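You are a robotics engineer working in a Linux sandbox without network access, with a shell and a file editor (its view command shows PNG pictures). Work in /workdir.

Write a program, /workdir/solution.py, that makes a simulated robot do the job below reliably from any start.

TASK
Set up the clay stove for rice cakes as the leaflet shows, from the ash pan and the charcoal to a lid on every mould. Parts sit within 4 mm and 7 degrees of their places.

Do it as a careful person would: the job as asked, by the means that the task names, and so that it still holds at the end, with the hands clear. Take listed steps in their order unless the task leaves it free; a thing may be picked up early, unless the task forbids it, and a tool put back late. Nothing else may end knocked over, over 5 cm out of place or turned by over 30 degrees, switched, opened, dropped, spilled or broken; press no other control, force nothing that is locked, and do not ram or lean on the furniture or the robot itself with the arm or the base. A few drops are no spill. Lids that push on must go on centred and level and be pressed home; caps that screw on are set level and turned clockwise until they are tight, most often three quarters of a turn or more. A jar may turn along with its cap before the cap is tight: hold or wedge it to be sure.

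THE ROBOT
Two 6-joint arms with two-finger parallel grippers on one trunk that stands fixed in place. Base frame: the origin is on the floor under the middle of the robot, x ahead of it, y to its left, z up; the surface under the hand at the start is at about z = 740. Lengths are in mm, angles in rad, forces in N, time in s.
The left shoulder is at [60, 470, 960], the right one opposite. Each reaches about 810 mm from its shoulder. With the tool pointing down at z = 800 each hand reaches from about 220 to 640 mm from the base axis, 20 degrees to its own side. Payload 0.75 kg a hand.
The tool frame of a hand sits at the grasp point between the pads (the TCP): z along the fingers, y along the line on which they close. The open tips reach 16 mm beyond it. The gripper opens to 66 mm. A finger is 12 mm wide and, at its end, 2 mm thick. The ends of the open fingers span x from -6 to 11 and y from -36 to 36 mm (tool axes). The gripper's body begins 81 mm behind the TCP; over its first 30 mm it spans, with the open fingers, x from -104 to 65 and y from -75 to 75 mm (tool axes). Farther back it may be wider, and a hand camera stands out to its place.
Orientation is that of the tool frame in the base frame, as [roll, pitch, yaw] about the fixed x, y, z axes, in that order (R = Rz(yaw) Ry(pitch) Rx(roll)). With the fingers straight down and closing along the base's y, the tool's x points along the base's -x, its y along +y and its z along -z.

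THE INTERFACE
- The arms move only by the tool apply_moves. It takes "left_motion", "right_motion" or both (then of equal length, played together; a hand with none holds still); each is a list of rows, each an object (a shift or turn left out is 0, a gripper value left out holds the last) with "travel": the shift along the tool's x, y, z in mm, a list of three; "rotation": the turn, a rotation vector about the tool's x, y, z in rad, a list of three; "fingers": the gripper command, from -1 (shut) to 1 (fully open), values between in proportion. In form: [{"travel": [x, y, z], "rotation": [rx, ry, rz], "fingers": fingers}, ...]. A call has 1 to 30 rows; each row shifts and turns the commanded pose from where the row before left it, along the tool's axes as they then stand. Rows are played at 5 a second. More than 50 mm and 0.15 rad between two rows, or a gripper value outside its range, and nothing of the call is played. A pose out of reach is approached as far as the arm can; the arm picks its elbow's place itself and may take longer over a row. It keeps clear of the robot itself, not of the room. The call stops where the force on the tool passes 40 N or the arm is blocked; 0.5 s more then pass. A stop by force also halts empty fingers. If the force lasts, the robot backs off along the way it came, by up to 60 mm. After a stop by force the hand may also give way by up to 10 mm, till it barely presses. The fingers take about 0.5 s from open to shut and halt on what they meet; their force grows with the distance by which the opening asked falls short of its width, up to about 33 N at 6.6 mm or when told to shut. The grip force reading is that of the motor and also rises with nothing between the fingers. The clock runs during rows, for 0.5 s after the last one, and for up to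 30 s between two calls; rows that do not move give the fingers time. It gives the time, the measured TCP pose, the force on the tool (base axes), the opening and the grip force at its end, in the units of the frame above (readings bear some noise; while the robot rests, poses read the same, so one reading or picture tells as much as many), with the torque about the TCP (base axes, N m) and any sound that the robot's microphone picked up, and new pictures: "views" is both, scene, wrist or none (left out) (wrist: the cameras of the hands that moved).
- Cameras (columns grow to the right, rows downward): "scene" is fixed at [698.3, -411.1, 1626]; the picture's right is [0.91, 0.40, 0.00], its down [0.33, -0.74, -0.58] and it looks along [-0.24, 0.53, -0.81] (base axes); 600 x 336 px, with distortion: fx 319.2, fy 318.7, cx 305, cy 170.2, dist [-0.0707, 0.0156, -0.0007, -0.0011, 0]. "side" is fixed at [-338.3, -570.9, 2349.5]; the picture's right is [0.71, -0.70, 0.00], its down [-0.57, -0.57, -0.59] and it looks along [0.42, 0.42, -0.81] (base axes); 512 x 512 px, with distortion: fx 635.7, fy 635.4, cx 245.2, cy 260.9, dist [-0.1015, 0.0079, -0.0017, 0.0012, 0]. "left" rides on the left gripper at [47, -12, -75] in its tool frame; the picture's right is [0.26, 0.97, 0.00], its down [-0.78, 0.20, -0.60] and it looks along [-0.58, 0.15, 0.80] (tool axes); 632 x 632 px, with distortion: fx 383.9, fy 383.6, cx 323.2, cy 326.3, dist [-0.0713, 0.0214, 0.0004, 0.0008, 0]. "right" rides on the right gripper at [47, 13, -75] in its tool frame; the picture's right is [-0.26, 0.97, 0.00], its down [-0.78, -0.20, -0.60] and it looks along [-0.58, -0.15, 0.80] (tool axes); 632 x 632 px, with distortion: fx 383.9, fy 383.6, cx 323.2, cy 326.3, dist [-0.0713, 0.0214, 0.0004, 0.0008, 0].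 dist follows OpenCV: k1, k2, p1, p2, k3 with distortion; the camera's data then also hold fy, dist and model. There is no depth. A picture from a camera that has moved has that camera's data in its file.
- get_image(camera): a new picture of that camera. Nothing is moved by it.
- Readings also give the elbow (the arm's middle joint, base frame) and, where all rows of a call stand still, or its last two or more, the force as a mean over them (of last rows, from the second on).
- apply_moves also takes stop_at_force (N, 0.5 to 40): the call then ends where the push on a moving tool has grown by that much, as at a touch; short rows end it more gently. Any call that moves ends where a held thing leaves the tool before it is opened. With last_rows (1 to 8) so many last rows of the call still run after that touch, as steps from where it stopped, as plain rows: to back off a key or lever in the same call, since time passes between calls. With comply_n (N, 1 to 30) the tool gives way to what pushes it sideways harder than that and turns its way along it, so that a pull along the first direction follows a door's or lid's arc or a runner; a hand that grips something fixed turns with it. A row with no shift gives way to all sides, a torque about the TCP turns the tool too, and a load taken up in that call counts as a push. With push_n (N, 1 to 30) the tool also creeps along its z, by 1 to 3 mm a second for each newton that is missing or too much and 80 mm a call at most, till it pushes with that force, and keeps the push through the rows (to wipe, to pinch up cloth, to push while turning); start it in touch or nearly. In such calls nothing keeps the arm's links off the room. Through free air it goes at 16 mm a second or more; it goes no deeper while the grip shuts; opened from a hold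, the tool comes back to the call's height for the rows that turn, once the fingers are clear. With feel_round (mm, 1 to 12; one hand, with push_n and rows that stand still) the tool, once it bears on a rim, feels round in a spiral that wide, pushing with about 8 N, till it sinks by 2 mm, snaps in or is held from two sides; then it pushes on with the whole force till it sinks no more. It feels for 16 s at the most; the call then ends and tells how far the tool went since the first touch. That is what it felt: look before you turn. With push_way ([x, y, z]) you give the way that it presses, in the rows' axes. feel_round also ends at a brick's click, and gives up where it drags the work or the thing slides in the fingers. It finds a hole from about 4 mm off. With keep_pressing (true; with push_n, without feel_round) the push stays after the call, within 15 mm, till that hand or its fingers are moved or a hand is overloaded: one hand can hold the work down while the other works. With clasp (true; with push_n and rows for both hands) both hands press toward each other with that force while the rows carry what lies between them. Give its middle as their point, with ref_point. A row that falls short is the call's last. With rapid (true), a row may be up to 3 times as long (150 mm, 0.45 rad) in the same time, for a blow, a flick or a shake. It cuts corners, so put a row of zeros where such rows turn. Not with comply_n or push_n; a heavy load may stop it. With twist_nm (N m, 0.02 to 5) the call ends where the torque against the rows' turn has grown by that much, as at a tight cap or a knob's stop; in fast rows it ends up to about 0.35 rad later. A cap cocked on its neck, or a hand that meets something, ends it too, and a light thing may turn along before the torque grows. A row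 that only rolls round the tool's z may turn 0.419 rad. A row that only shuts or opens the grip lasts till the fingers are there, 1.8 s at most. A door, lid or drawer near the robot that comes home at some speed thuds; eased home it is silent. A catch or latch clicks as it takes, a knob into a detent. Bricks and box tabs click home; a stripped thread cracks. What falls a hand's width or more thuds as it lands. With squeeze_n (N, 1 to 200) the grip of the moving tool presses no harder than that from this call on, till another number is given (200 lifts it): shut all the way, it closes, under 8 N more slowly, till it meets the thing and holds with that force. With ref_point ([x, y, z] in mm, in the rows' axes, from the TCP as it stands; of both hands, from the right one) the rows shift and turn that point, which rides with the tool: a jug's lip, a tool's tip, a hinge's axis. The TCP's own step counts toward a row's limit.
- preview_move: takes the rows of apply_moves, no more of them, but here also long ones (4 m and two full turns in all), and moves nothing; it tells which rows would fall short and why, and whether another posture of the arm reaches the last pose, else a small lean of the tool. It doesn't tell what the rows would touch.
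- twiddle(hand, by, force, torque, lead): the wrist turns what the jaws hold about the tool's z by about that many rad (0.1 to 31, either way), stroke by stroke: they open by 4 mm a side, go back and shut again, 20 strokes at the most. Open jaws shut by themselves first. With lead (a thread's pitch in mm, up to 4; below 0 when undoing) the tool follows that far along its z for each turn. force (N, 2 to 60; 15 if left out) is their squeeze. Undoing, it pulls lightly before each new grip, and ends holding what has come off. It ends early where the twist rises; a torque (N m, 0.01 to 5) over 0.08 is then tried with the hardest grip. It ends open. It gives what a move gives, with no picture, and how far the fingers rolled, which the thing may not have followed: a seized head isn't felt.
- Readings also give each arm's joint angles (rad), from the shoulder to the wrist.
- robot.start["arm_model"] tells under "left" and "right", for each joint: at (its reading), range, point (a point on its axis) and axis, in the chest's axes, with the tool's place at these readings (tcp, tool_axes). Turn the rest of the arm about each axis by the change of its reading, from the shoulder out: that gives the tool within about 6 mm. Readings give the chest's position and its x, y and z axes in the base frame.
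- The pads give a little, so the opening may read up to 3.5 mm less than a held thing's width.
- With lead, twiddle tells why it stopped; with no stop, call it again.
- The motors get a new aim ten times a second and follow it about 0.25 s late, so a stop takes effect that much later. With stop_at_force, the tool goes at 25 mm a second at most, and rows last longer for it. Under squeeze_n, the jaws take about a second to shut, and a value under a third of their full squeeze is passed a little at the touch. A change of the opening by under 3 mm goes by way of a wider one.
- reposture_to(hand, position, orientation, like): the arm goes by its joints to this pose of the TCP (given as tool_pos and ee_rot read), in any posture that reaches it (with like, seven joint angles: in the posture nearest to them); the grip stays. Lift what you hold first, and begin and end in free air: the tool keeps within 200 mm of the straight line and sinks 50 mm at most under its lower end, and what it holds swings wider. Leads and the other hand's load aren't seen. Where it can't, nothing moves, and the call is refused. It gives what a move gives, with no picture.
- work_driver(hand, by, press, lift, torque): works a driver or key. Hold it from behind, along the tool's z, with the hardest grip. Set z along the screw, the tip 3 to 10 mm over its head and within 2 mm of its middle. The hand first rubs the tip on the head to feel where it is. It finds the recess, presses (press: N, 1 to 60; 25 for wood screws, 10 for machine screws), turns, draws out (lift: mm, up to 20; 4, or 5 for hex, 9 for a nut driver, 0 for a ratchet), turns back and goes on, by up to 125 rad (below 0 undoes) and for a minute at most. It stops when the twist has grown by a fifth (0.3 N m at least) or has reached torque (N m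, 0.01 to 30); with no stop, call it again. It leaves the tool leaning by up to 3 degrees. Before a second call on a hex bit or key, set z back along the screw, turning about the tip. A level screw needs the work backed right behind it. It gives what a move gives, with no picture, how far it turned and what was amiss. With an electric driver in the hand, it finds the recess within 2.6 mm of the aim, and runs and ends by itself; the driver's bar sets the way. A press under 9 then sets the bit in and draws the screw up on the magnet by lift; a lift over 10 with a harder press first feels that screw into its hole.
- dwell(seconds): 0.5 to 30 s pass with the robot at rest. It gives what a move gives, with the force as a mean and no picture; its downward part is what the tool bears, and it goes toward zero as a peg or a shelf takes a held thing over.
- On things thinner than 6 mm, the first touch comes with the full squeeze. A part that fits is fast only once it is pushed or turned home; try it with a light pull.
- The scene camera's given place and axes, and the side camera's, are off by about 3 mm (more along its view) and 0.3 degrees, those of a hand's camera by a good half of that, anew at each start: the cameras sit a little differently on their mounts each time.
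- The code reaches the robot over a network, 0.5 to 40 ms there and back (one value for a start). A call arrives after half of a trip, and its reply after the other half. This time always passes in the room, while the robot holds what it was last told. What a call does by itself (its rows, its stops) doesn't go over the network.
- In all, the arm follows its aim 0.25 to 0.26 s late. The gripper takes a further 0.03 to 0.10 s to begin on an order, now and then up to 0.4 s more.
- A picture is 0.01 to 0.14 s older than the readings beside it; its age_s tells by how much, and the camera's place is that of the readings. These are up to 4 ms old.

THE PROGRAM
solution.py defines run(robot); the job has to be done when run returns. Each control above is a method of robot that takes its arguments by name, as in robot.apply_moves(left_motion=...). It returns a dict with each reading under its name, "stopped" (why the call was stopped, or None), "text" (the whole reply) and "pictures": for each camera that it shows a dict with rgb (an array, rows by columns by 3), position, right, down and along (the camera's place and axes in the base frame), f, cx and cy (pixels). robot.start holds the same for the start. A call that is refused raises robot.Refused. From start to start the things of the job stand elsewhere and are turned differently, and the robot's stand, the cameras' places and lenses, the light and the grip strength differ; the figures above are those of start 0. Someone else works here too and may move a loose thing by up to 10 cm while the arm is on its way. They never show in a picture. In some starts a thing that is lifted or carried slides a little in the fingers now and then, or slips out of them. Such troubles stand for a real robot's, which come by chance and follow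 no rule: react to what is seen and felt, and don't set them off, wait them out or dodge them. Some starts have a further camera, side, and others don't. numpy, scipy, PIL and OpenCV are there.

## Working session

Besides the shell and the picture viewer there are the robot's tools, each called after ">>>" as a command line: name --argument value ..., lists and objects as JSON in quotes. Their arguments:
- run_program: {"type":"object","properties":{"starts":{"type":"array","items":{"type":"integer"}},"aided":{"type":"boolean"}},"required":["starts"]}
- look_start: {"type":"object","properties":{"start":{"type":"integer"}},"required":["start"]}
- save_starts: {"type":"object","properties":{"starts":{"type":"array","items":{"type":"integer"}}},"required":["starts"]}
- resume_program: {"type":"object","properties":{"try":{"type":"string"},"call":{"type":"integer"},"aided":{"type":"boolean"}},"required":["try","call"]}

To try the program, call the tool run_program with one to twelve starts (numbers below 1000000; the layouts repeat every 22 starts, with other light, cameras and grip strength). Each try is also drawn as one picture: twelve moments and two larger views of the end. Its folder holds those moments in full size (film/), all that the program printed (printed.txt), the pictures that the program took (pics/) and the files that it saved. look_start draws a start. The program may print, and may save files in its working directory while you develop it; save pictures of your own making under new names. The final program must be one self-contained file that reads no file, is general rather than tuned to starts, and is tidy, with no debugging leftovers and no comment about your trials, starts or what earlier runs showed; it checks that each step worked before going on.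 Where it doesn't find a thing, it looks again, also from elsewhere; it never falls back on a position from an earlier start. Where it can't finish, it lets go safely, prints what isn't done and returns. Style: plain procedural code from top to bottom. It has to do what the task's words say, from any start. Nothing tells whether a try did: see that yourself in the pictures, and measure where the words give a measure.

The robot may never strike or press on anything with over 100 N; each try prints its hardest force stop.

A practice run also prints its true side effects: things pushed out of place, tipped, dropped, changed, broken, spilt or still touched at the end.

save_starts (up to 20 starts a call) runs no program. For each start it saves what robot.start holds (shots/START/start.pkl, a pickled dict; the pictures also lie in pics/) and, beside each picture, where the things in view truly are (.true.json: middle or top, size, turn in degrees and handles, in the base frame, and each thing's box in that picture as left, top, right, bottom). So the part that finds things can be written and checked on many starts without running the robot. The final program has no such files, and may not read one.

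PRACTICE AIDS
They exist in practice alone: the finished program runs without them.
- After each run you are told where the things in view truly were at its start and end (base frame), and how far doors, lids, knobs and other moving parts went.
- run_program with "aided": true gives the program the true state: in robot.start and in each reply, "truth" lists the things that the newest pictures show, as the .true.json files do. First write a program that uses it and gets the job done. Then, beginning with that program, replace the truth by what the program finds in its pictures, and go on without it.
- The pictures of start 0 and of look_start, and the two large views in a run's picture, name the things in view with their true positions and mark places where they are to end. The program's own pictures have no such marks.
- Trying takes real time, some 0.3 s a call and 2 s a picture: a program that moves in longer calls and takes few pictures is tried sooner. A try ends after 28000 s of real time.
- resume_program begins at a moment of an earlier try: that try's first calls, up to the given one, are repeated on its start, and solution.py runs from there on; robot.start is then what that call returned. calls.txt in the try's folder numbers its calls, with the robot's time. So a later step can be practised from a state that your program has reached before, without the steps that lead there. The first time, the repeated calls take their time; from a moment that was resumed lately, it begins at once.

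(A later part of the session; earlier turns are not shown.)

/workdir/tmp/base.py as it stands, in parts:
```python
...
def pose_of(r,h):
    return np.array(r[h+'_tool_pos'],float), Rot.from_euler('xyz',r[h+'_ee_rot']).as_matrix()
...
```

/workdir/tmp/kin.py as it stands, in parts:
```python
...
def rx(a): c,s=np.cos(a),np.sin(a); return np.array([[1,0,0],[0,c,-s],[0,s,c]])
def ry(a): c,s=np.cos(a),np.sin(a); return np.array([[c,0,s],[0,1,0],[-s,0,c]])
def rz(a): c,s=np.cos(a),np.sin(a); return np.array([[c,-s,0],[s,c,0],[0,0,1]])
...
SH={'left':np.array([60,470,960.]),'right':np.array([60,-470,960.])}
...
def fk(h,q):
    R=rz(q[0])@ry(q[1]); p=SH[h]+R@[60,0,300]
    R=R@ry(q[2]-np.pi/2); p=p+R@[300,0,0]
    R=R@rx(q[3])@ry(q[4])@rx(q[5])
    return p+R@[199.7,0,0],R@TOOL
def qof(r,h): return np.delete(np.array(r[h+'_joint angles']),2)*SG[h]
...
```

View /workdir/tmp/m.png

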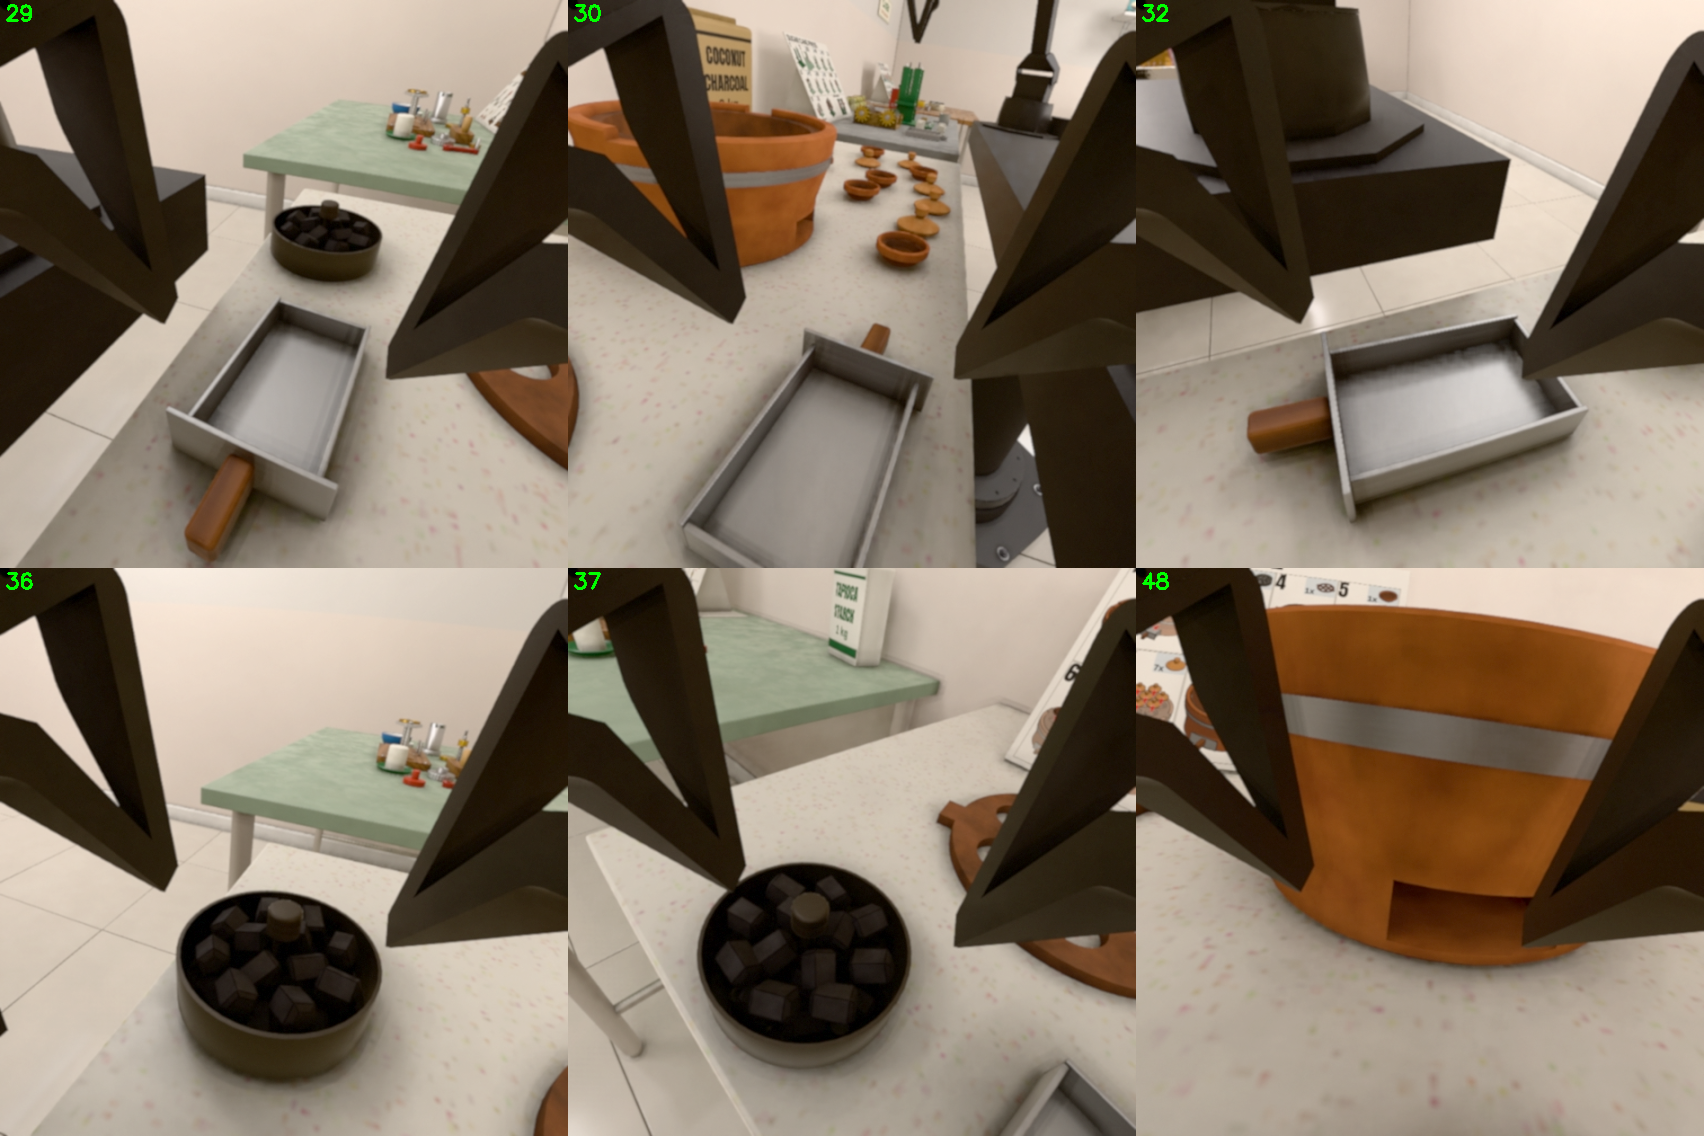

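```bash
cd /workdir; cat > tmp/vis.py <<'E'
import sys; sys.path.insert(0,'tmp')
from kin import *; from base import *
from scipy.optimize import least_squares
np.set_printoptions(precision=2,suppress=True,linewidth=170)
def T_of(R,p): T=np.eye(4);T[:3,:3]=R;T[:3,3]=p;return T
def cam_T(c):
    u,_,v=np.linalg.svd(np.array([c['right'],c['down'],c['along']]).T); return T_of(u@v,c['position'])
def expT(x): return T_of(Rot.from_rotvec(x[3:]).as_matrix(),x[:3])
def logT(T): return np.r_[T[:3,3],Rot.from_matrix(T[:3,:3]).as_rotvec()]
inv=np.linalg.inv
def ap(T,X): return np.asarray(X,float)@T[:3,:3].T+T[:3,3]
def proj(c,P):
    z=np.maximum(P[...,2],1); x=P[...,0]/z; y=P[...,1]/z; k1,k2,p1,p2,_=c['dist']; r2=x*x+y*y; g=1+k1*r2+k2*r2*r2
    return np.stack([c['f']*(x*g+2*p1*x*y+p2*(r2+2*x*x))+c['cx'],c['fy']*(y*g+p1*(r2+2*y*y)+2*p2*x*y)+c['cy']],-1)
def rays(c,uv):
    K=np.array([[c['f'],0,c['cx']],[0,c['fy'],c['cy']],[0,0,1]])
    n=cv2.undistortPoints(np.asarray(uv,float).reshape(-1,1,2),K,np.asarray(c['dist'],float))[:,0]
    return np.c_[n,np.ones(len(n))]
def circle(r,z,n=60,c=(0,0)):
    a=np.arange(n)*2*np.pi/n; return np.c_[c[0]+r*np.cos(a),c[1]+r*np.sin(a),np.full(n,z)],np.c_[-np.sin(a),np.cos(a),0*a]
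def hits(img,uv,n,reach):
    t=np.arange(-reach-2,reach+2.1,1.0)
    xs=(uv[:,None]+t[None,:,None]*n[:,None]).astype(np.float32)
    p=cv2.remap(img,xs[...,0],xs[...,1],cv2.INTER_LINEAR,borderMode=cv2.BORDER_CONSTANT,borderValue=np.nan)
    g=(p[:,2:]-p[:,:-2])/2; ok=np.isfinite(g).all(1); g=np.nan_to_num(g)
    k=g[:,1:-1].argmax(1)+1; i=np.arange(len(g)); a,b,c_=g[i,k-1],g[i,k],g[i,k+1]
    return t[k+1]+np.clip((a-c_)/(2*(a-2*b+c_)-1e-9),-1,1),b*ok
def normals(c,T,X,D):
    uv=proj(c,ap(T,X)); d=proj(c,ap(T,X+D*0.1))-uv; d/=np.linalg.norm(d,axis=1)[:,None]+1e-12
    return uv,np.c_[-d[:,1],d[:,0]]
E
cat > tmp/t3.py <<'E'
import sys; sys.path.insert(0,'tmp')
from vis import *
log=pickle.load(open('runs/005_start0/log.pkl','rb'))
# finger mask
fm=np.max([r['pictures']['left']['rgb'][...,0] for r in log if r['tag'] in('plate','pan','basket') ],0)<90
fm=cv2.dilate(fm.astype(np.uint8),np.ones((7,7)))>0
def model(g,eye):
    R,rh,pi,H=110.5,g[0],g[1],g[2]; Xs=[];Ds=[]
    for k,(cx,cy,r,s,n) in enumerate([(0,0,R,1,120),(0,0,rh,-1,30)]+[(pi*np.cos(a),pi*np.sin(a),rh,-1,30) for a in np.radians(np.arange(30,360,60))]):
        X,D=circle(r,0,n,(cx,cy)); N=(X-[cx,cy,0])*s
        X[:,2]=np.where(((eye-X)*N).sum(1)>0,0,H)
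        keep=np.abs(X[:,1])>22 if k==0 else np.ones(n,bool)
        Xs.append(X[keep]);Ds.append((D*s)[keep])
    return np.vstack(Xs),np.vstack(Ds)
W=T_of(rz(np.radians(-77)),[491,609,740])
g=np.array([24.,68,10.5]); V=[]
for r in log:
    if r['tag']!='plate': continue
    c=r['pictures']['left']; img=c['rgb'][...,2].astype(np.float32); img[fm]=np.nan
    V.append(dict(r=r,c=c,img=img,T=inv(cam_T(c))@W))
for it,reach in enumerate((25,15,8,5,3,3)):
    for v in V:
      for rep in range(2):
        v['eye']=inv(v['T'])[:3,3]
        X,D=model(g,v['eye']); uv,n=normals(v['c'],v['T'],X,D); o,s=hits(v['img'],uv,n,reach)
        v['ok']=ok=s>8; v['q']=(uv+o[:,None]*n)[ok]; v['n']=n[ok]
        f=lambda x,v=v,X=X:((proj(v['c'],ap(v['T']@expT(x),X[v['ok']]))-v['q'])*v['n']).sum(1)
        S=least_squares(f,np.zeros(6),loss='cauchy',f_scale=reach/4,x_scale=[1,1,1,.01,.01,.01]); v['T']=v['T']@expT(S.x); v['e']=np.median(np.abs(S.fun))
    if it>=2:
        def F(x):
            return np.concatenate([((proj(v['c'],ap(v['T']@expT(x[3+6*i:9+6*i]),model(x[:3],v['eye'])[0][v['ok']]))-v['q'])*v['n']).sum(1) for i,v in enumerate(V[:8])])
        S=least_squares(F,np.r_[g,np.zeros(48)],loss='cauchy',f_scale=0.7,max_nfev=8,x_scale='jac'); g=S.x[:3]; print(g)
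out=[]
for v in V:
    r=v['r']; P,Q=pose_of(r,'left'); Tt=fk('left',qof(r,'left'))
    Ctrue=W@inv(v['T']); C=cam_T(v['c']); E=Ctrue@inv(C)
    dp=ap(E,P)-P; dr=np.degrees(logT(E)[3:])
    print(v['ok'].sum(),round(v['e'],2),np.degrees(qof(r,'left')).round(0),'dp',dp.round(1),'dr',dr.round(2), np.degrees(qof(r,'left')-r['qcmd']).round(1))
    out.append((qof(r,'left'),r['qcmd'],C,Ctrue,P,Q,r['left_force']))
pickle.dump(out,open('tmp/plate_views.pkl','wb'))
E
time python3 tmp/t3.py
```

```text
[24.   67.15  9.94]
[24.02 67.15 10.02]
[24.04 67.16 10.08]
[24.04 67.15 10.08]
218 0.09 [  4.  14. 114.  24.  40. -68.] dp [-1.2  3.7 -4.5] dr [-0.76  1.76  2.91] [ 0.2 -0.7 -0.2 -0.9 -0.1  0.7]
226 0.11 [ 14.  15. 104.   1.  59. -45.] dp [ 0.5 -1.4 -3. ] dr [-1.66  2.03  2.07] [-0.2 -0.5  0.4 -0.4 -0.3 -0. ]
215 0.08 [ 14.  18. 102.   4.  54. -31.] dp [-0.  -1.2 -3.7] dr [-1.72  1.87  2.15] [-0.2 -0.2 -0.  -0.8  0.6  0.1]
265 0.09 [  8.   9.  99.   4.  69. -38.] dp [-0.6 -0.2 -4.8] dr [-1.45  2.    1.93] [ 0.5  1.8  0.1 -0.8  0.   0.7]
249 0.12 [ 17.  23.  79.  -3.  87. -15.] dp [ 0.2 -1.8 -1.8] dr [-1.79  1.87  1.47] [-0.  -0.5  0.5 -0.4 -0.1  0. ]
240 0.11 [ 18.  26.  81.  -3.  81. -17.] dp [ 0.5 -2.2 -1.7] dr [-1.8   1.92  1.62] [ 0.  -0.2 -0.7 -0.5  0.8  0.7]
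245 0.09 [ 18.   8. 100.  -2.  67.  11.] dp [ 1.  -2.4 -4.2] dr [-2.02  1.67  1.75] [ 0.1  1.7 -0.5 -0.6  0.3  0.4]
231 0.11 [ 25.  54.  38. -14. 106. -36.] dp [-0.1 -3.4  0.4] dr [-1.82  1.91  0.65] [-0.1 -0.2  0.5 -0.6 -0.3  0.5]
254 0.09 [ 16.  45.  45.   2. 114.   7.] dp [-0.3 -1.4 -0.8] dr [-1.32  1.82  1.22] [ 0.4  2.4 -0.4 -0.9  0.1 -0.1]
262 0.09 [ 14.   5. 112.  -1.  56.   1.] dp [ 1.  -0.7 -4.5] dr [-1.87  1.82  1.95] [ 0.3  1.3 -0.4 -0.9  0.6  0.7]
207 0.09 [ 10.  12. 116.  19.  34. -45.] dp [-0.8  2.4 -5.5] dr [-1.24  1.69  2.74] [-0.  -0.6 -0.1 -0.7  0.2  0.3]
275 0.11 [ 11.  20.  78.  -2.  84. -54.] dp [-0.9 -1.  -3.5] dr [-1.65  2.12  1.46] [ 0.1 -0.5  0.8 -0.5 -0.3  0.6]
267 0.1 [ 18.   2. 113.   1.  55.  -6.] dp [ 1.1 -1.5 -5.1] dr [-2.07  1.69  1.95] [ 0.   1.3 -0.4 -0.8  0.5  0.7]
262 0.08 [ -6.   4. 116.  27.  54. -85.] dp [-1.2  5.2 -4.8] dr [-0.41  1.74  2.93] [ 0.2 -0.6  0.3 -0.7 -0.2  0.6]
303 0.09 [ 33. -13. 133. -19.  42.  43.] dp [ 5.4 -3.8 -4.8] dr [-3.14  0.89  1.39] [ 0.1  0.8  0.3 -1.   0.1  0.9]
245 0.06 [  1.  10. 116.  25.  43. -70.] dp [-1.1  4.4 -4.7] dr [-0.62  1.77  2.93] [ 0.1 -0.6  0.4 -0.6 -0.2  0.5]
275 0.09 [ 22.  -3. 116.  -7.  59.  32.] dp [ 2.3 -2.5 -4.7] dr [-2.46  1.48  1.62] [ 0.1  1.2  0.4 -0.7  0.2  0.4]
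202 0.1 [ 17.  20. 100.  -0.  60. -60.] dp [ 0.8 -2.1 -2.3] dr [-1.78  2.03  2.06] [ 0.1 -0.3  0.3 -0.8  0.1  0.4]
193 0.1 [16. 25. 91.  3. 66. 61.] dp [ 0.1 -1.9 -2.8] dr [-1.85  1.68  2.04] [ 0.2 -0.5  0.6 -0.7 -0.2  0.3]
222 0.09 [ 26.  30.  82. -15.  71. -85.] dp [ 2.2 -4.5 -1.6] dr [-2.45  1.87  1.21] [ 0.   2.3 -0.5 -0.7  0.5  0.7]
261 0.1 [17. 25. 77. -1. 90. -1.] dp [ 0.7 -2.2 -2. ] dr [-1.66  1.86  1.53] [ 0.3  2.  -0.3 -0.5 -0.1  0.2]
260 0.09 [27. 14. 90. -3. 77. 67.] dp [ 1.9 -4.  -3.8] dr [-2.31  1.25  1.65] [ 0.   2.  -0.4 -0.2  0.5  0.1]
218 0.09 [ 37.  22.  94. -25.  70. -76.] dp [ 5.3 -5.5 -0.5] dr [-2.93  1.38  0.87] [-0.   1.7 -0.4 -0.6  0.6  0.7]
183 0.1 [ 7. 40. 73. 15. 84. 44.] dp [-1.1 -0.8 -1.4] dr [-0.92  1.65  2.26] [ 0.1  2.2 -0.3 -0.5  0.1  0. ]
279 0.08 [ 34.  53.  29. -12. 113. 142.] dp [ 0.5 -4.9 -1.9] dr [-2.48  1.65  0.56] [-0.1 -0.3  1.  -0.4 -0.5 -0.1]
real	0m4.729s
user	0m6.125s
sys	0m0.170s
```

```bash
cd /workdir; cat > tmp/t4.py <<'E'
import sys; sys.path.insert(0,'tmp')
from vis import *
D=pickle.load(open('tmp/plate_views.pkl','rb'))
def axes(h,q):
    R0=rz(q[0]);R1=R0@ry(q[1]);p1=SH[h];p2=p1+R1@[60,0,300];R2=R1@ry(q[2]-np.pi/2);p3=p2+R2@[300,0,0];R3=R2@rx(q[3]);R4=R3@ry(q[4])
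    return np.array([[0,0,1],R0[:,1],R0[:,1],R2[:,0],R3[:,1],R4[:,0]]),np.array([p1,p1,p2,p3,p3,p3])
def grav(h,q):
    A,P=axes(h,q); p,R=fk(h,q)
    ms=[(0.8,P[1]*0.3+P[2]*0.7,1),(0.7,P[2]*0.45+P[3]*0.55,2),(0.75,p-R[:,2]*110,5)]
    t=np.zeros(6)
    for m,c,k in ms:
        t[:k+1]+=(np.cross(c-P[:k+1],[0,0,-9.81*m/1000])*A[:k+1]).sum(1)
    return t
def res(x,use):
    o=[]
    for q,qc,C,Ct,P,Q,F in D:
        g=grav('left',q); dq=x[:6].copy()
        if 'g' in use: dq+=x[15:21]*g
        if 'b' in use: dq+=x[21:27]*np.sign(qc-q)
        if 'e' in use: dq+=x[27:33]*(qc-q)*57
        if 's' in use: dq+=x[33:39]*q
        A=T_of(*fk('left',q)[::-1]); B=T_of(*fk('left',q+np.radians(dq))[::-1])
        Cm=B@inv(A)@C@expT(np.r_[x[6:9],np.radians(x[9:12])])
        W=T_of(np.eye(3),[491,609,740]); Cw=W@expT([x[12],x[13],0,0,0,np.radians(x[14])])@inv(W)@Ct
        E=Cw@inv(Cm); o+=list(ap(E,P)-P)+list(np.degrees(logT(E)[3:])*4)
    pr=np.r_[[3]*6,[1.5]*3,[.2]*3,[.3]*3,[2]*6,[.5]*6,[.5]*6,[1]*6]
    return np.r_[o,x/pr*0.3]
for use in ('','g','gb','ge','gs','gbes'):
    S=least_squares(res,np.zeros(39),args=(use,)); r=S.fun[:-39].reshape(-1,6)/[1,1,1,4,4,4]
    print(use,'rms',r.std(0),'max',np.abs(r).max(0)); print('   off',S.x[:6],'cam',S.x[6:12],'w',S.x[12:15],'\n   g',S.x[15:21],'b',S.x[21:27],'e',S.x[27:33],'s',S.x[33:])
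print(grav('left',D[0][0]),grav('left',D[7][0]))
E
python3 tmp/t4.py
```

```text
 rms [0.44 0.58 0.85 0.05 0.05 0.04] max [1.25 1.07 1.73 0.12 0.11 0.09]
   off [ 0.28  0.46 -0.57 -1.44  2.46 -1.35] cam [ 0.18 -1.69  2.61 -0.17  0.05  0.03] w [-5.18 -1.7   0.27] 
   g [0. 0. 0. 0. 0. 0.] b [0. 0. 0. 0. 0. 0.] e [0. 0. 0. 0. 0. 0.] s [0. 0. 0. 0. 0. 0.]
g rms [0.43 0.65 0.66 0.07 0.1  0.03] max [1.15 1.3  1.51 0.13 0.21 0.09]
   off [ 0.27  1.13 -1.82 -1.45  2.4  -1.4 ] cam [ 0.22 -1.01  1.83 -0.21  0.05  0.03] w [-4.11 -1.37  0.31] 
   g [ 0.   -0.06  0.34 -0.91 -0.04  0.  ] b [0. 0. 0. 0. 0. 0.] e [0. 0. 0. 0. 0. 0.] s [0. 0. 0. 0. 0. 0.]
gb rms [0.42 0.63 0.63 0.07 0.11 0.03] max [1.03 1.17 1.6  0.13 0.22 0.07]
   off [ 0.26  1.14 -1.7  -1.41  2.4  -1.37] cam [ 0.19 -0.98  1.77 -0.21  0.05  0.03] w [-4.04 -1.35  0.28] 
   g [-0.   -0.06  0.3  -0.86 -0.01  0.  ] b [-0.03 -0.02 -0.01 -0.04  0.01 -0.01] e [0. 0. 0. 0. 0. 0.] s [0. 0. 0. 0. 0. 0.]
ge rms [0.42 0.59 0.61 0.07 0.11 0.05] max [1.11 1.27 1.47 0.12 0.2  0.11]
   off [ 0.26  1.18 -1.66 -1.37  2.38 -1.37] cam [ 0.15 -0.9   1.72 -0.22  0.05  0.04] w [-3.99 -1.33  0.28] 
   g [ 0.   -0.07  0.29 -0.9  -0.12 -0.  ] b [ 0.  0. -0. -0. -0. -0.] e [-0.25 -0.03 -0.08 -0.14 -0.05 -0.04] s [0. 0. 0. 0. 0. 0.]
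gs rms [0.43 0.4  0.45 0.07 0.13 0.08] max [0.96 0.84 1.07 0.14 0.24 0.18]
   off [ 0.66  3.25 -2.5  -1.46  2.29 -1.3 ] cam [-0.1   1.01 -1.55 -0.21  0.06  0.03] w [-2.51 -0.85  0.26] 
   g [-0.   -0.37  0.69 -0.1  -1.7  -0.  ] b [ 0. -0. -0.  0. -0.  0.] e [ 0.  0.  0. -0.  0. -0.] s [-1.15  0.89 -0.26  0.52 -0.37 -0.04]
gbes rms [0.39 0.38 0.38 0.07 0.13 0.09] max [0.9  0.79 0.94 0.13 0.22 0.22]
   off [ 0.65  3.07 -2.97 -1.33  2.41 -1.3 ] cam [-0.07  0.93 -1.4  -0.22  0.07  0.04] w [-2.45 -0.83  0.26] 
   g [ 0.   -0.34  0.77 -0.17 -2.12 -0.  ] b [ 0.02 -0.06  0.06 -0.04  0.02 -0.02] e [-0.11  0.03 -0.17 -0.16 -0.02  0.02] s [-1.13  0.83 -0.15  0.49 -0.44 -0.03]
[ 0.    5.36  2.76 -0.14  0.1  -0.  ] [ 0.    8.61  3.13  0.15 -0.2   0.  ]
```

```bash
cd /workdir; cat > tmp/crop.py <<'E'
import sys,pickle,numpy as np,cv2
# crop.py log cols size  idx:x:y:half ...   (coordinates in the upright picture)
log=pickle.load(open(sys.argv[1],'rb')); cols=int(sys.argv[2]); n=int(sys.argv[3]); sel=[list(map(int,a.split(':'))) for a in sys.argv[4:]]
W=np.zeros((n*((len(sel)+cols-1)//cols),n*cols,3),np.uint8)
for k,(i,x,y,hf) in enumerate(sel):
    r=log[i]; im=r['pictures'][r.get('hand','left')]['rgb'][::-1,::-1]
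    im=cv2.resize(cv2.getRectSubPix(np.ascontiguousarray(im),(2*hf,2*hf),(x,y)),(n,n),interpolation=cv2.INTER_CUBIC)
    im=(255*(im/255.)**0.7).astype(np.uint8); cv2.putText(im,str(i),(5,20),0,0.7,(0,255,0),2)
    W[k//cols*n:k//cols*n+n,k%cols*n:k%cols*n+n]=im
cv2.imwrite('tmp/m.png',W[...,::-1])
E
python3 tmp/crop.py runs/005_start0/log.pkl 3 560 39:316:400:230 41:316:380:230 44:316:400:230 53:310:390:90 53:220:330:60 51:180:255:70
```

```text
(no output)
```

View /workdir/tmp/m.png

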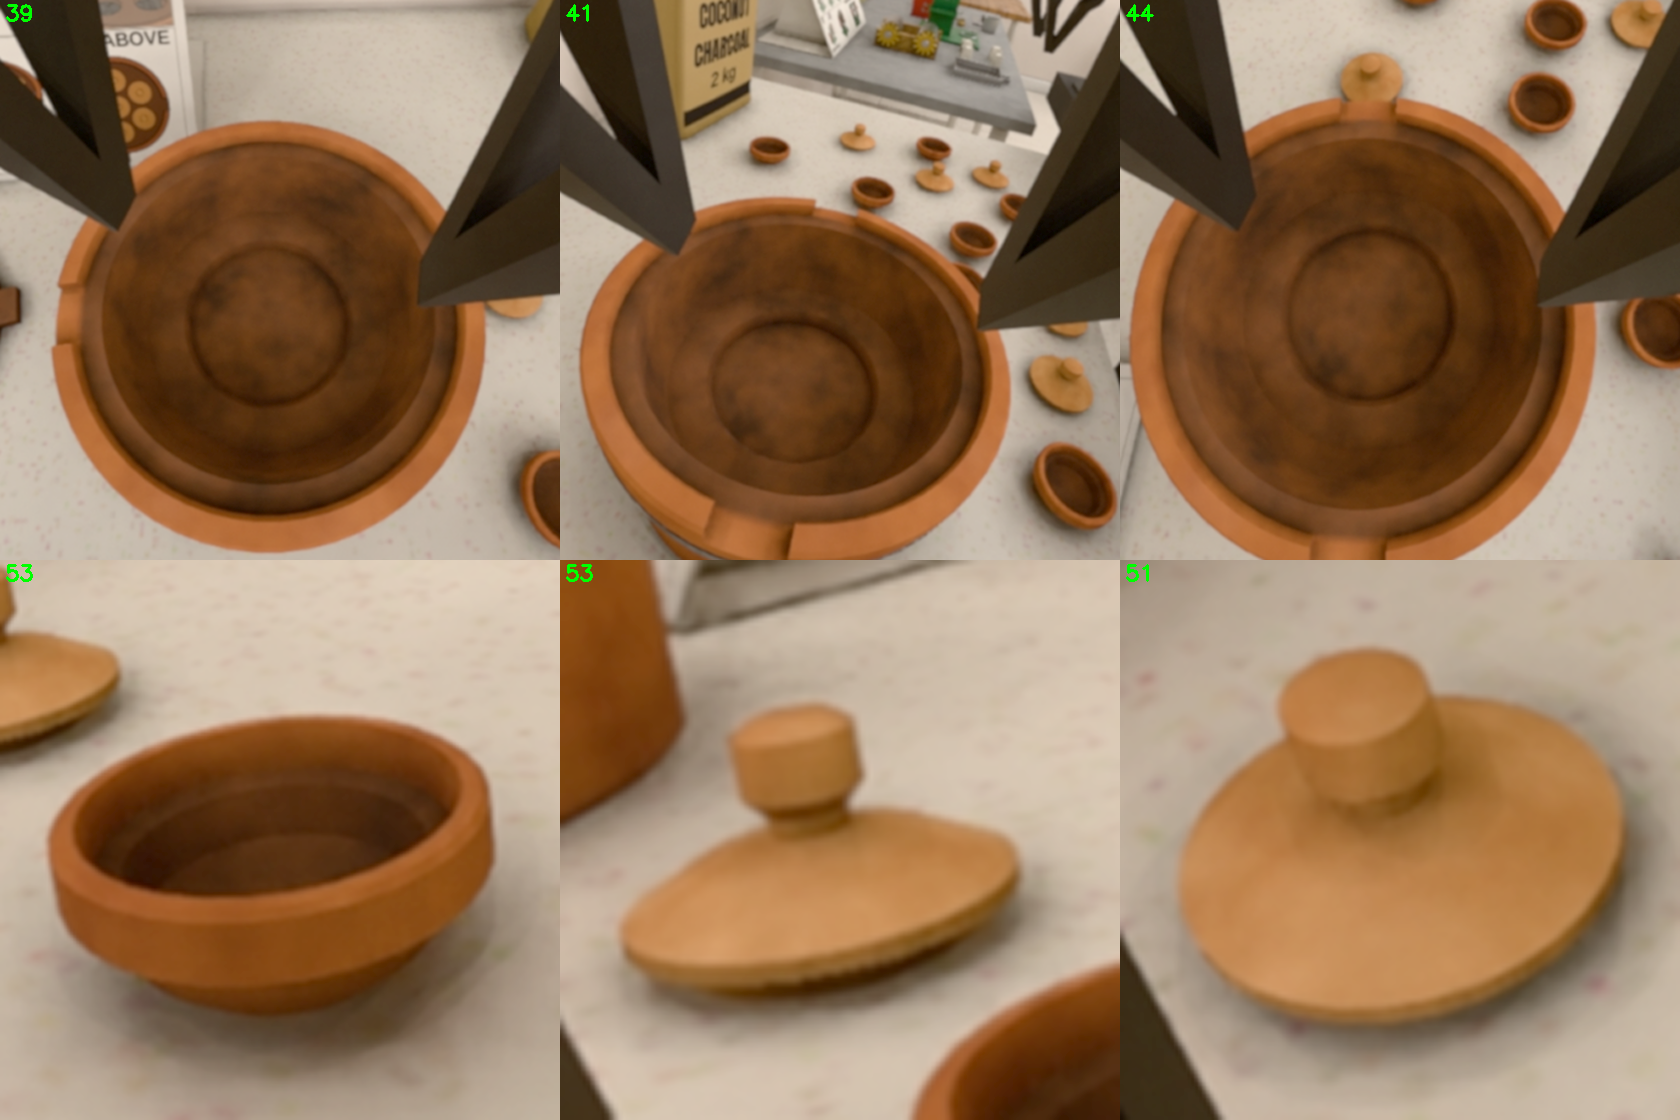

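```bash
cd /workdir; cat > tmp/geo.py <<'E'
import sys; sys.path.insert(0,'tmp')
from vis import *
log=pickle.load(open('runs/005_start0/log.pkl','rb'))
log3=pickle.load(open('runs/003_start0/log.pkl','rb'))
for r in log3: r['hand']='left'
def fmask(h):
    fm=np.max([r['pictures'][h]['rgb'][...,0] for r in log if r['tag'] in('plate','pan','basket','small') and r['hand']==h],0)<90
    return cv2.dilate(fm.astype(np.uint8),np.ones((7,7)))>0
FM={h:fmask(h) for h in('left','right')}
def calib_cam(r):
    h=r['hand'];q=qof(r,h); C=cam_T(r['pictures'][h])
    if h=='right': return C
    dq=np.array([0.28,0.46,-0.57,-1.44,2.46,-1.35])
    A=T_of(*fk(h,q)[::-1]); B=T_of(*fk(h,q+np.radians(dq))[::-1])
    return T_of(np.eye(3),[5,1.7,0])@B@inv(A)@C@expT(np.r_[0.18,-1.69,2.61,np.radians([-.17,.05,.03])])
def views(rs,W):
    V=[]
    for r in rs:
        h=r['hand'];c=r['pictures'][h]; img=c['rgb'].astype(np.float32); img[FM[h]]=np.nan
        T=inv(calib_cam(r))@W; V.append(dict(c=c,img=img,T=T,T0=T.copy()))
    return V
def bundle(V,model,g,reaches,free_from=2,sig=(3,0.3),thr=2.5):
    names=list(g); gv=np.array([g[k] for k in names],float); g0=gv.copy()
    for it,reach in enumerate(reaches):
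        for v in V:
            v['eye']=inv(v['T'])[:3,3]; parts=model(dict(zip(names,gv)),v['eye']); v['ok']=[];q=[];N=[]
            for X,D,vis,w in parts:
                uv,n=normals(v['c'],v['T'],X,D)
                if w is None:
                    best=None
                    for ww in([1,1,1],[-1,-1,-1],[2,0,-2],[-2,0,2]):
                        o,s=hits(v['img']@np.float32(ww)/3,uv,n,reach)
                        if best is None or np.median(s)>np.median(best[1]): best=(o,s)
                    o,s=best
                else: o,s=hits(v['img']@np.float32(w),uv,n,reach)
                ok=vis&(s>thr); v['ok'].append(ok); q.append((uv+o[:,None]*n)[ok]); N.append(n[ok])
            v['q']=np.vstack(q); v['n']=np.vstack(N)
        m=len(gv)
        def F(x):
            o=[]; G=dict(zip(names,x[:m] if it>=free_from else gv))
            for i,v in enumerate(V):
                T=v['T']@expT(x[m+6*i:m+6+6*i]); X=np.vstack([p[0][ok] for p,ok in zip(model(G,v['eye']),v['ok'])])
                e=((proj(v['c'],ap(T,X))-v['q'])*v['n']).sum(1); sc=max(reach/5,.5); v['e']=np.median(np.abs(e))
                o+=[np.sign(e)*sc*np.sqrt(np.log1p((e/sc)**2)),logT(inv(v['T0'])@T)/np.r_[[sig[0]]*3,[np.radians(sig[1])]*3]]
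            return np.concatenate(o+[(x[:m]-g0)/10])
        S=least_squares(F,np.r_[gv,np.zeros(6*len(V))],max_nfev=6,x_scale=np.r_[np.ones(m),np.tile([1,1,1,.01,.01,.01],len(V))])
        if it>=free_from: gv=S.x[:m]
        for i,v in enumerate(V): v['T']=v['T']@expT(S.x[m+6*i:m+6+6*i])
    G=dict(zip(names,gv)); print({k:round(float(x),1) for k,x in G.items()}); print([round(float(v['e']),2) for v in V],[logT(inv(v['T0'])@v['T'])[:3].round(1).tolist() for v in V])
    return G
def draw(V,model,G,cols=3,n=600,out='tmp/m.png'):
    W=np.zeros((n*((len(V)+cols-1)//cols),n*cols,3),np.uint8)
    for k,v in enumerate(V):
        uv=np.vstack([proj(v['c'],ap(v['T'],X[vis])) for X,D,vis,w in model(G,inv(v['T'])[:3,3])]); u=np.clip(uv,0,631)
        c=(u.min(0)+u.max(0))/2; hf=(u.max(0)-u.min(0)).max()/2+12; s=n/2/hf
        im=cv2.warpAffine(v['c']['rgb'],np.array([[-s,0,n/2+s*c[0]],[0,-s,n/2+s*c[1]]]),(n,n),flags=cv2.INTER_CUBIC); im=(255*(im/255.)**0.7).astype(np.uint8)
        for p in n/2-s*(uv-c):
            if np.abs(p).max()<2000: cv2.circle(im,(int(p[0]*16),int(p[1]*16)),16,(0,255,0),-1,cv2.LINE_AA,4)
        W[k//cols*n:k//cols*n+n,k%cols*n:k%cols*n+n]=im
    cv2.imwrite(out,W[...,::-1])
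def seg(a,b,n=12):
    a=np.array(a,float);b=np.array(b,float); t=np.linspace(.1,.9,n)[:,None]; return a+(b-a)*t,np.tile((b-a)/np.linalg.norm(b-a),(n,1))
E
cat > tmp/t5.py <<'E'
import sys; sys.path.insert(0,'tmp')
from geo import *
V=views([log[i] for i in (39,40,41,42,43,44,46,47,48)],T_of(rz(np.radians(-85)),[486,277,740]))
def model(g,eye):
    P=[]
    def inside(X):
        t=(121-X[:,2])/(eye[2]-X[:,2]); Y=X+(eye-X)*t[:,None]; return (np.hypot(Y[:,0],Y[:,1])<110)&(eye[2]>150)
    X,D=circle(126.5,g['zo'],120); nn=np.abs(X[:,1])>22; face=((eye-X)*X)[:,:2].sum(1)>0
    P.append((X,D,nn&~face&(eye[2]>130),[0,0,1]))
    X,D=circle(g['ri'],g['zi'],120); face=((eye-X)*X)[:,:2].sum(1)>0; P.append((X,D,nn&face&(eye[2]>130),[1,0,0]))
    X,D=circle(g['rl'],g['zl'],120); face=((eye-X)*X)[:,:2].sum(1)>0; P.append((X,D,inside(X),[1,0,0]))
    X,D=circle(g['rf'],g['zf'],60); face=((eye-X)*X)[:,:2].sum(1)>0; P.append((X,D,inside(X)&face,[1,0,0]))
    for r,z,s in((g['rb'],g['zb'],1),(g['rb2'],g['zb2'],-1),(g['r0'],0,1)):
        X,D=circle(r,z,120); e=(eye-X)/np.linalg.norm(eye-X,axis=1)[:,None]; face=(e*X)[:,:2].sum(1)/r>0.6
        P.append((X,D*s,face,[-.5*(-1 if z else 1),0,-.8 if z else 1]))
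    low=np.full(12,eye[1]<-180); w=g['w']; y=lambda r:-np.sqrt(r*r-w*w)
    for s in(1,-1): P.append((*seg([s*w,y(g['r1']),g['z1']],[s*w,y(g['r2']),g['z2']]),low,None))
    a=np.linspace(-.3,.3,12); P.append((np.c_[g['r2']*np.sin(a),-g['r2']*np.cos(a),np.full(12,g['z2'])],np.c_[np.cos(a),np.sin(a),0*a],low,None))
    P.append((np.c_[g['r1']*np.sin(a),-g['r1']*np.cos(a),np.full(12,g['z1'])],np.c_[np.cos(a),np.sin(a),0*a],low,None))
    for s in(1,-1):
        for t in(1,-1): P.append((*seg([s*113,t*g['wn'],121],[s*124,t*g['wn'],121],6),np.full(6,eye[2]>200),None))
    return P
G=bundle(V,model,dict(zo=118,ri=113,zi=121,rl=101,zl=111,rf=57,zf=50,rb=119,zb=78,rb2=122,zb2=90,r0=105,w=37,r1=106,z1=10,r2=108,z2=36,wn=17),(12,10,10,8,6,4,3,2))
draw(V,model,G,3,500); pickle.dump(V,open('tmp/stoveV.pkl','wb'))
E
python3 tmp/t5.py
```

```text
{'zo': 118.9, 'ri': 114.3, 'zi': 119.8, 'rl': 100.0, 'zl': 111.4, 'rf': 57.1, 'zf': 51.6, 'rb': 123.1, 'zb': 82.7, 'rb2': 124.6, 'zb2': 94.9, 'r0': 108.6, 'w': 36.8, 'r1': 110.6, 'z1': 2.1, 'r2': 110.7, 'z2': 34.9, 'wn': 17.7}
[0.11, 0.14, 0.18, 0.14, 0.12, 0.11, 0.21, 0.1, 0.11] [[2.9, -1.9, -0.9], [2.6, -1.9, -0.8], [2.4, -1.2, -0.1], [2.6, -2.0, -1.7], [3.1, -1.0, 0.9], [2.7, -2.3, -1.6], [3.7, -2.7, -1.6], [3.1, -0.9, -1.2], [3.5, -0.1, -1.2]]
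```

View /workdir/tmp/m.png

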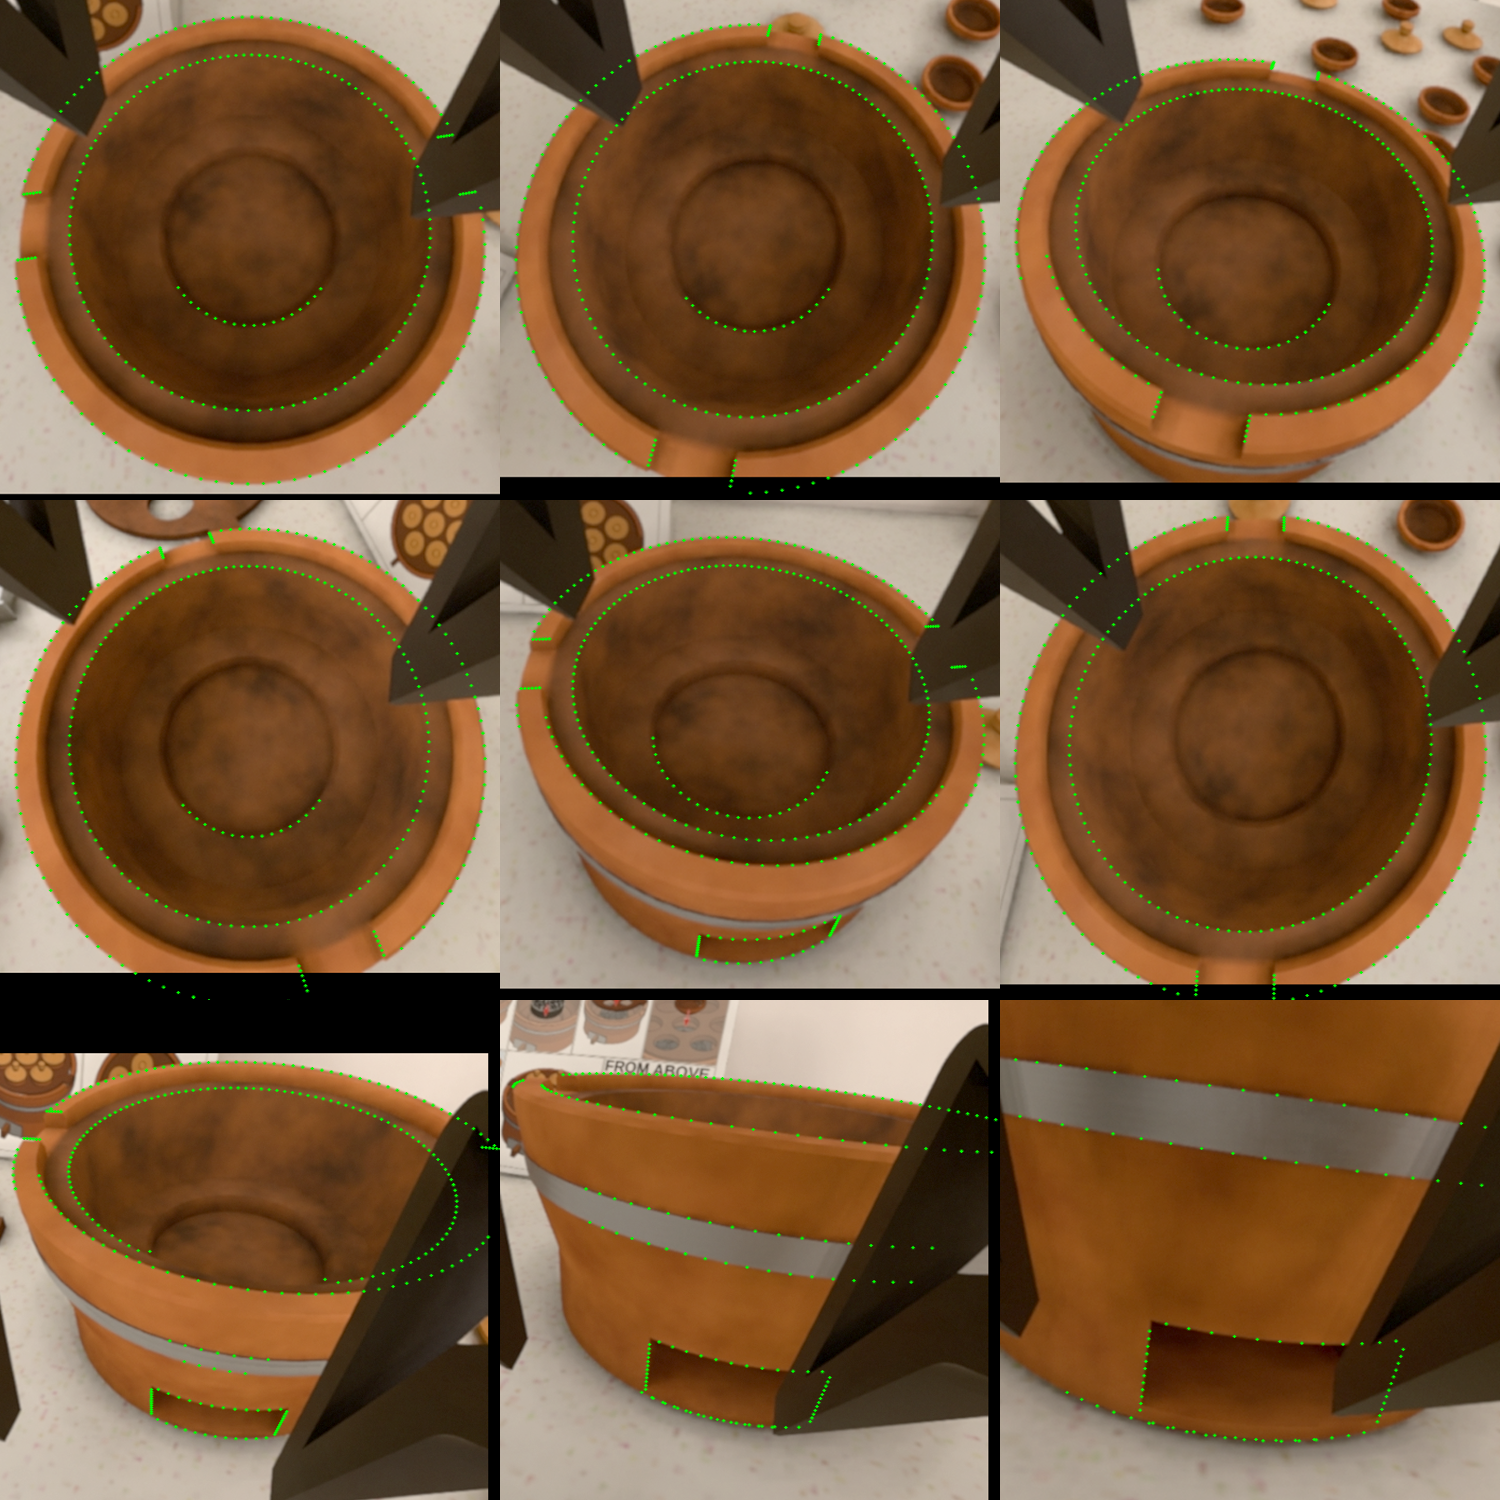

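```bash
cd /workdir; cat > tmp/t6.py <<'E'
import sys; sys.path.insert(0,'tmp')
from geo import *
SV=pickle.load(open('tmp/stoveV.pkl','rb'))
ims=[]
for v in SV[-2:]:
    xs,zs=np.meshgrid(np.arange(-50,50,.2),np.arange(45,-5,-.2)); X=np.stack([xs,-np.sqrt(110.3**2-xs**2),zs],-1)
    uv=proj(v['c'],ap(v['T'],X)).astype(np.float32); im=cv2.remap(v['c']['rgb'],uv[...,0],uv[...,1],cv2.INTER_CUBIC); im=(255*np.clip(im/170.,0,1)**0.8).astype(np.uint8)
    for z in range(0,45,5): cv2.putText(im,'-%d'%z,(20,int((45-z)*5)+4),0,.35,(255,255,255))
    ims.append(im)
V=views([log[i] for i in (27,28,29,30,31,32)],T_of(rz(np.radians(-6)),[273,493,740]))
def model(g,eye):
    P=[]; w,H,t,yf,Hf,tf,hw,hz,wf=[g[k] for k in 'w H t yf Hf tf hw hz wf'.split()]; ye=77.5; A=np.ones(12,bool)
    def add(a,b,c=True): P.append((*seg(a,b),A&c,None))
    for s in(1,-1):
        if eye[0]*s<w-10: add([s*w,yf+25,H],[s*w,ye,H]); add([s*wf,yf-tf/2,Hf],[s*wf,yf-tf/2,0],eye[1]<yf-30)
        if eye[0]*s>w+10: add([s*w,yf+20,0],[s*w,ye,0]); add([s*(w-t),yf+25,H],[s*(w-t),ye,H])
        add([s*hw,yf-tf-10,hz],[s*hw,-ye,hz],eye[0]*s<10 and eye[1]<20)
        add([s*hw,yf-tf-10,g['hb']],[s*hw,-ye,g['hb']],eye[0]*s>20 and eye[1]<20)
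    if eye[1]<ye: add([-w,ye,H],[w,ye,H])
    else: add([-w,ye-t,H],[w,ye-t,H])
    if eye[1]<yf: add([-w,yf,Hf],[w,yf,Hf]); add([15,yf-tf,0],[wf,yf-tf,0],eye[1]<yf-40)
    else: add([-w,yf-tf,Hf],[w,yf-tf,Hf]); add([-hw,-ye,hz],[hw,-ye,hz])
    return P
G=bundle(V,model,dict(w=34,H=22,t=2,yf=-34,Hf=31,tf=3,hw=7,hz=25,hb=12,wf=42),(12,10,10,8,6,4,3,2))
draw(V,model,G,3,500); pickle.dump(V,open('tmp/panV.pkl','wb'))
m=cv2.imread('tmp/m.png'); s=np.zeros((250,1500,3),np.uint8); s[:,:1000]=np.hstack(ims)[...,::-1]; cv2.imwrite('tmp/m.png',np.vstack([m,s]))
E
python3 tmp/t6.py
```

```text
{'w': 34.5, 'H': 17.3, 't': 0.7, 'yf': -39.0, 'Hf': 25.7, 'tf': 1.7, 'hw': 6.8, 'hz': 21.2, 'hb': 6.9, 'wf': 43.2}
[0.2, 0.17, 0.13, 0.11, 0.34, 0.31] [[-0.8, -0.7, -4.3], [-1.2, -0.3, -3.9], [-1.7, 1.2, -2.7], [-1.0, -0.3, 0.1], [2.4, 0.2, -1.6], [-2.4, -0.2, -0.3]]
```

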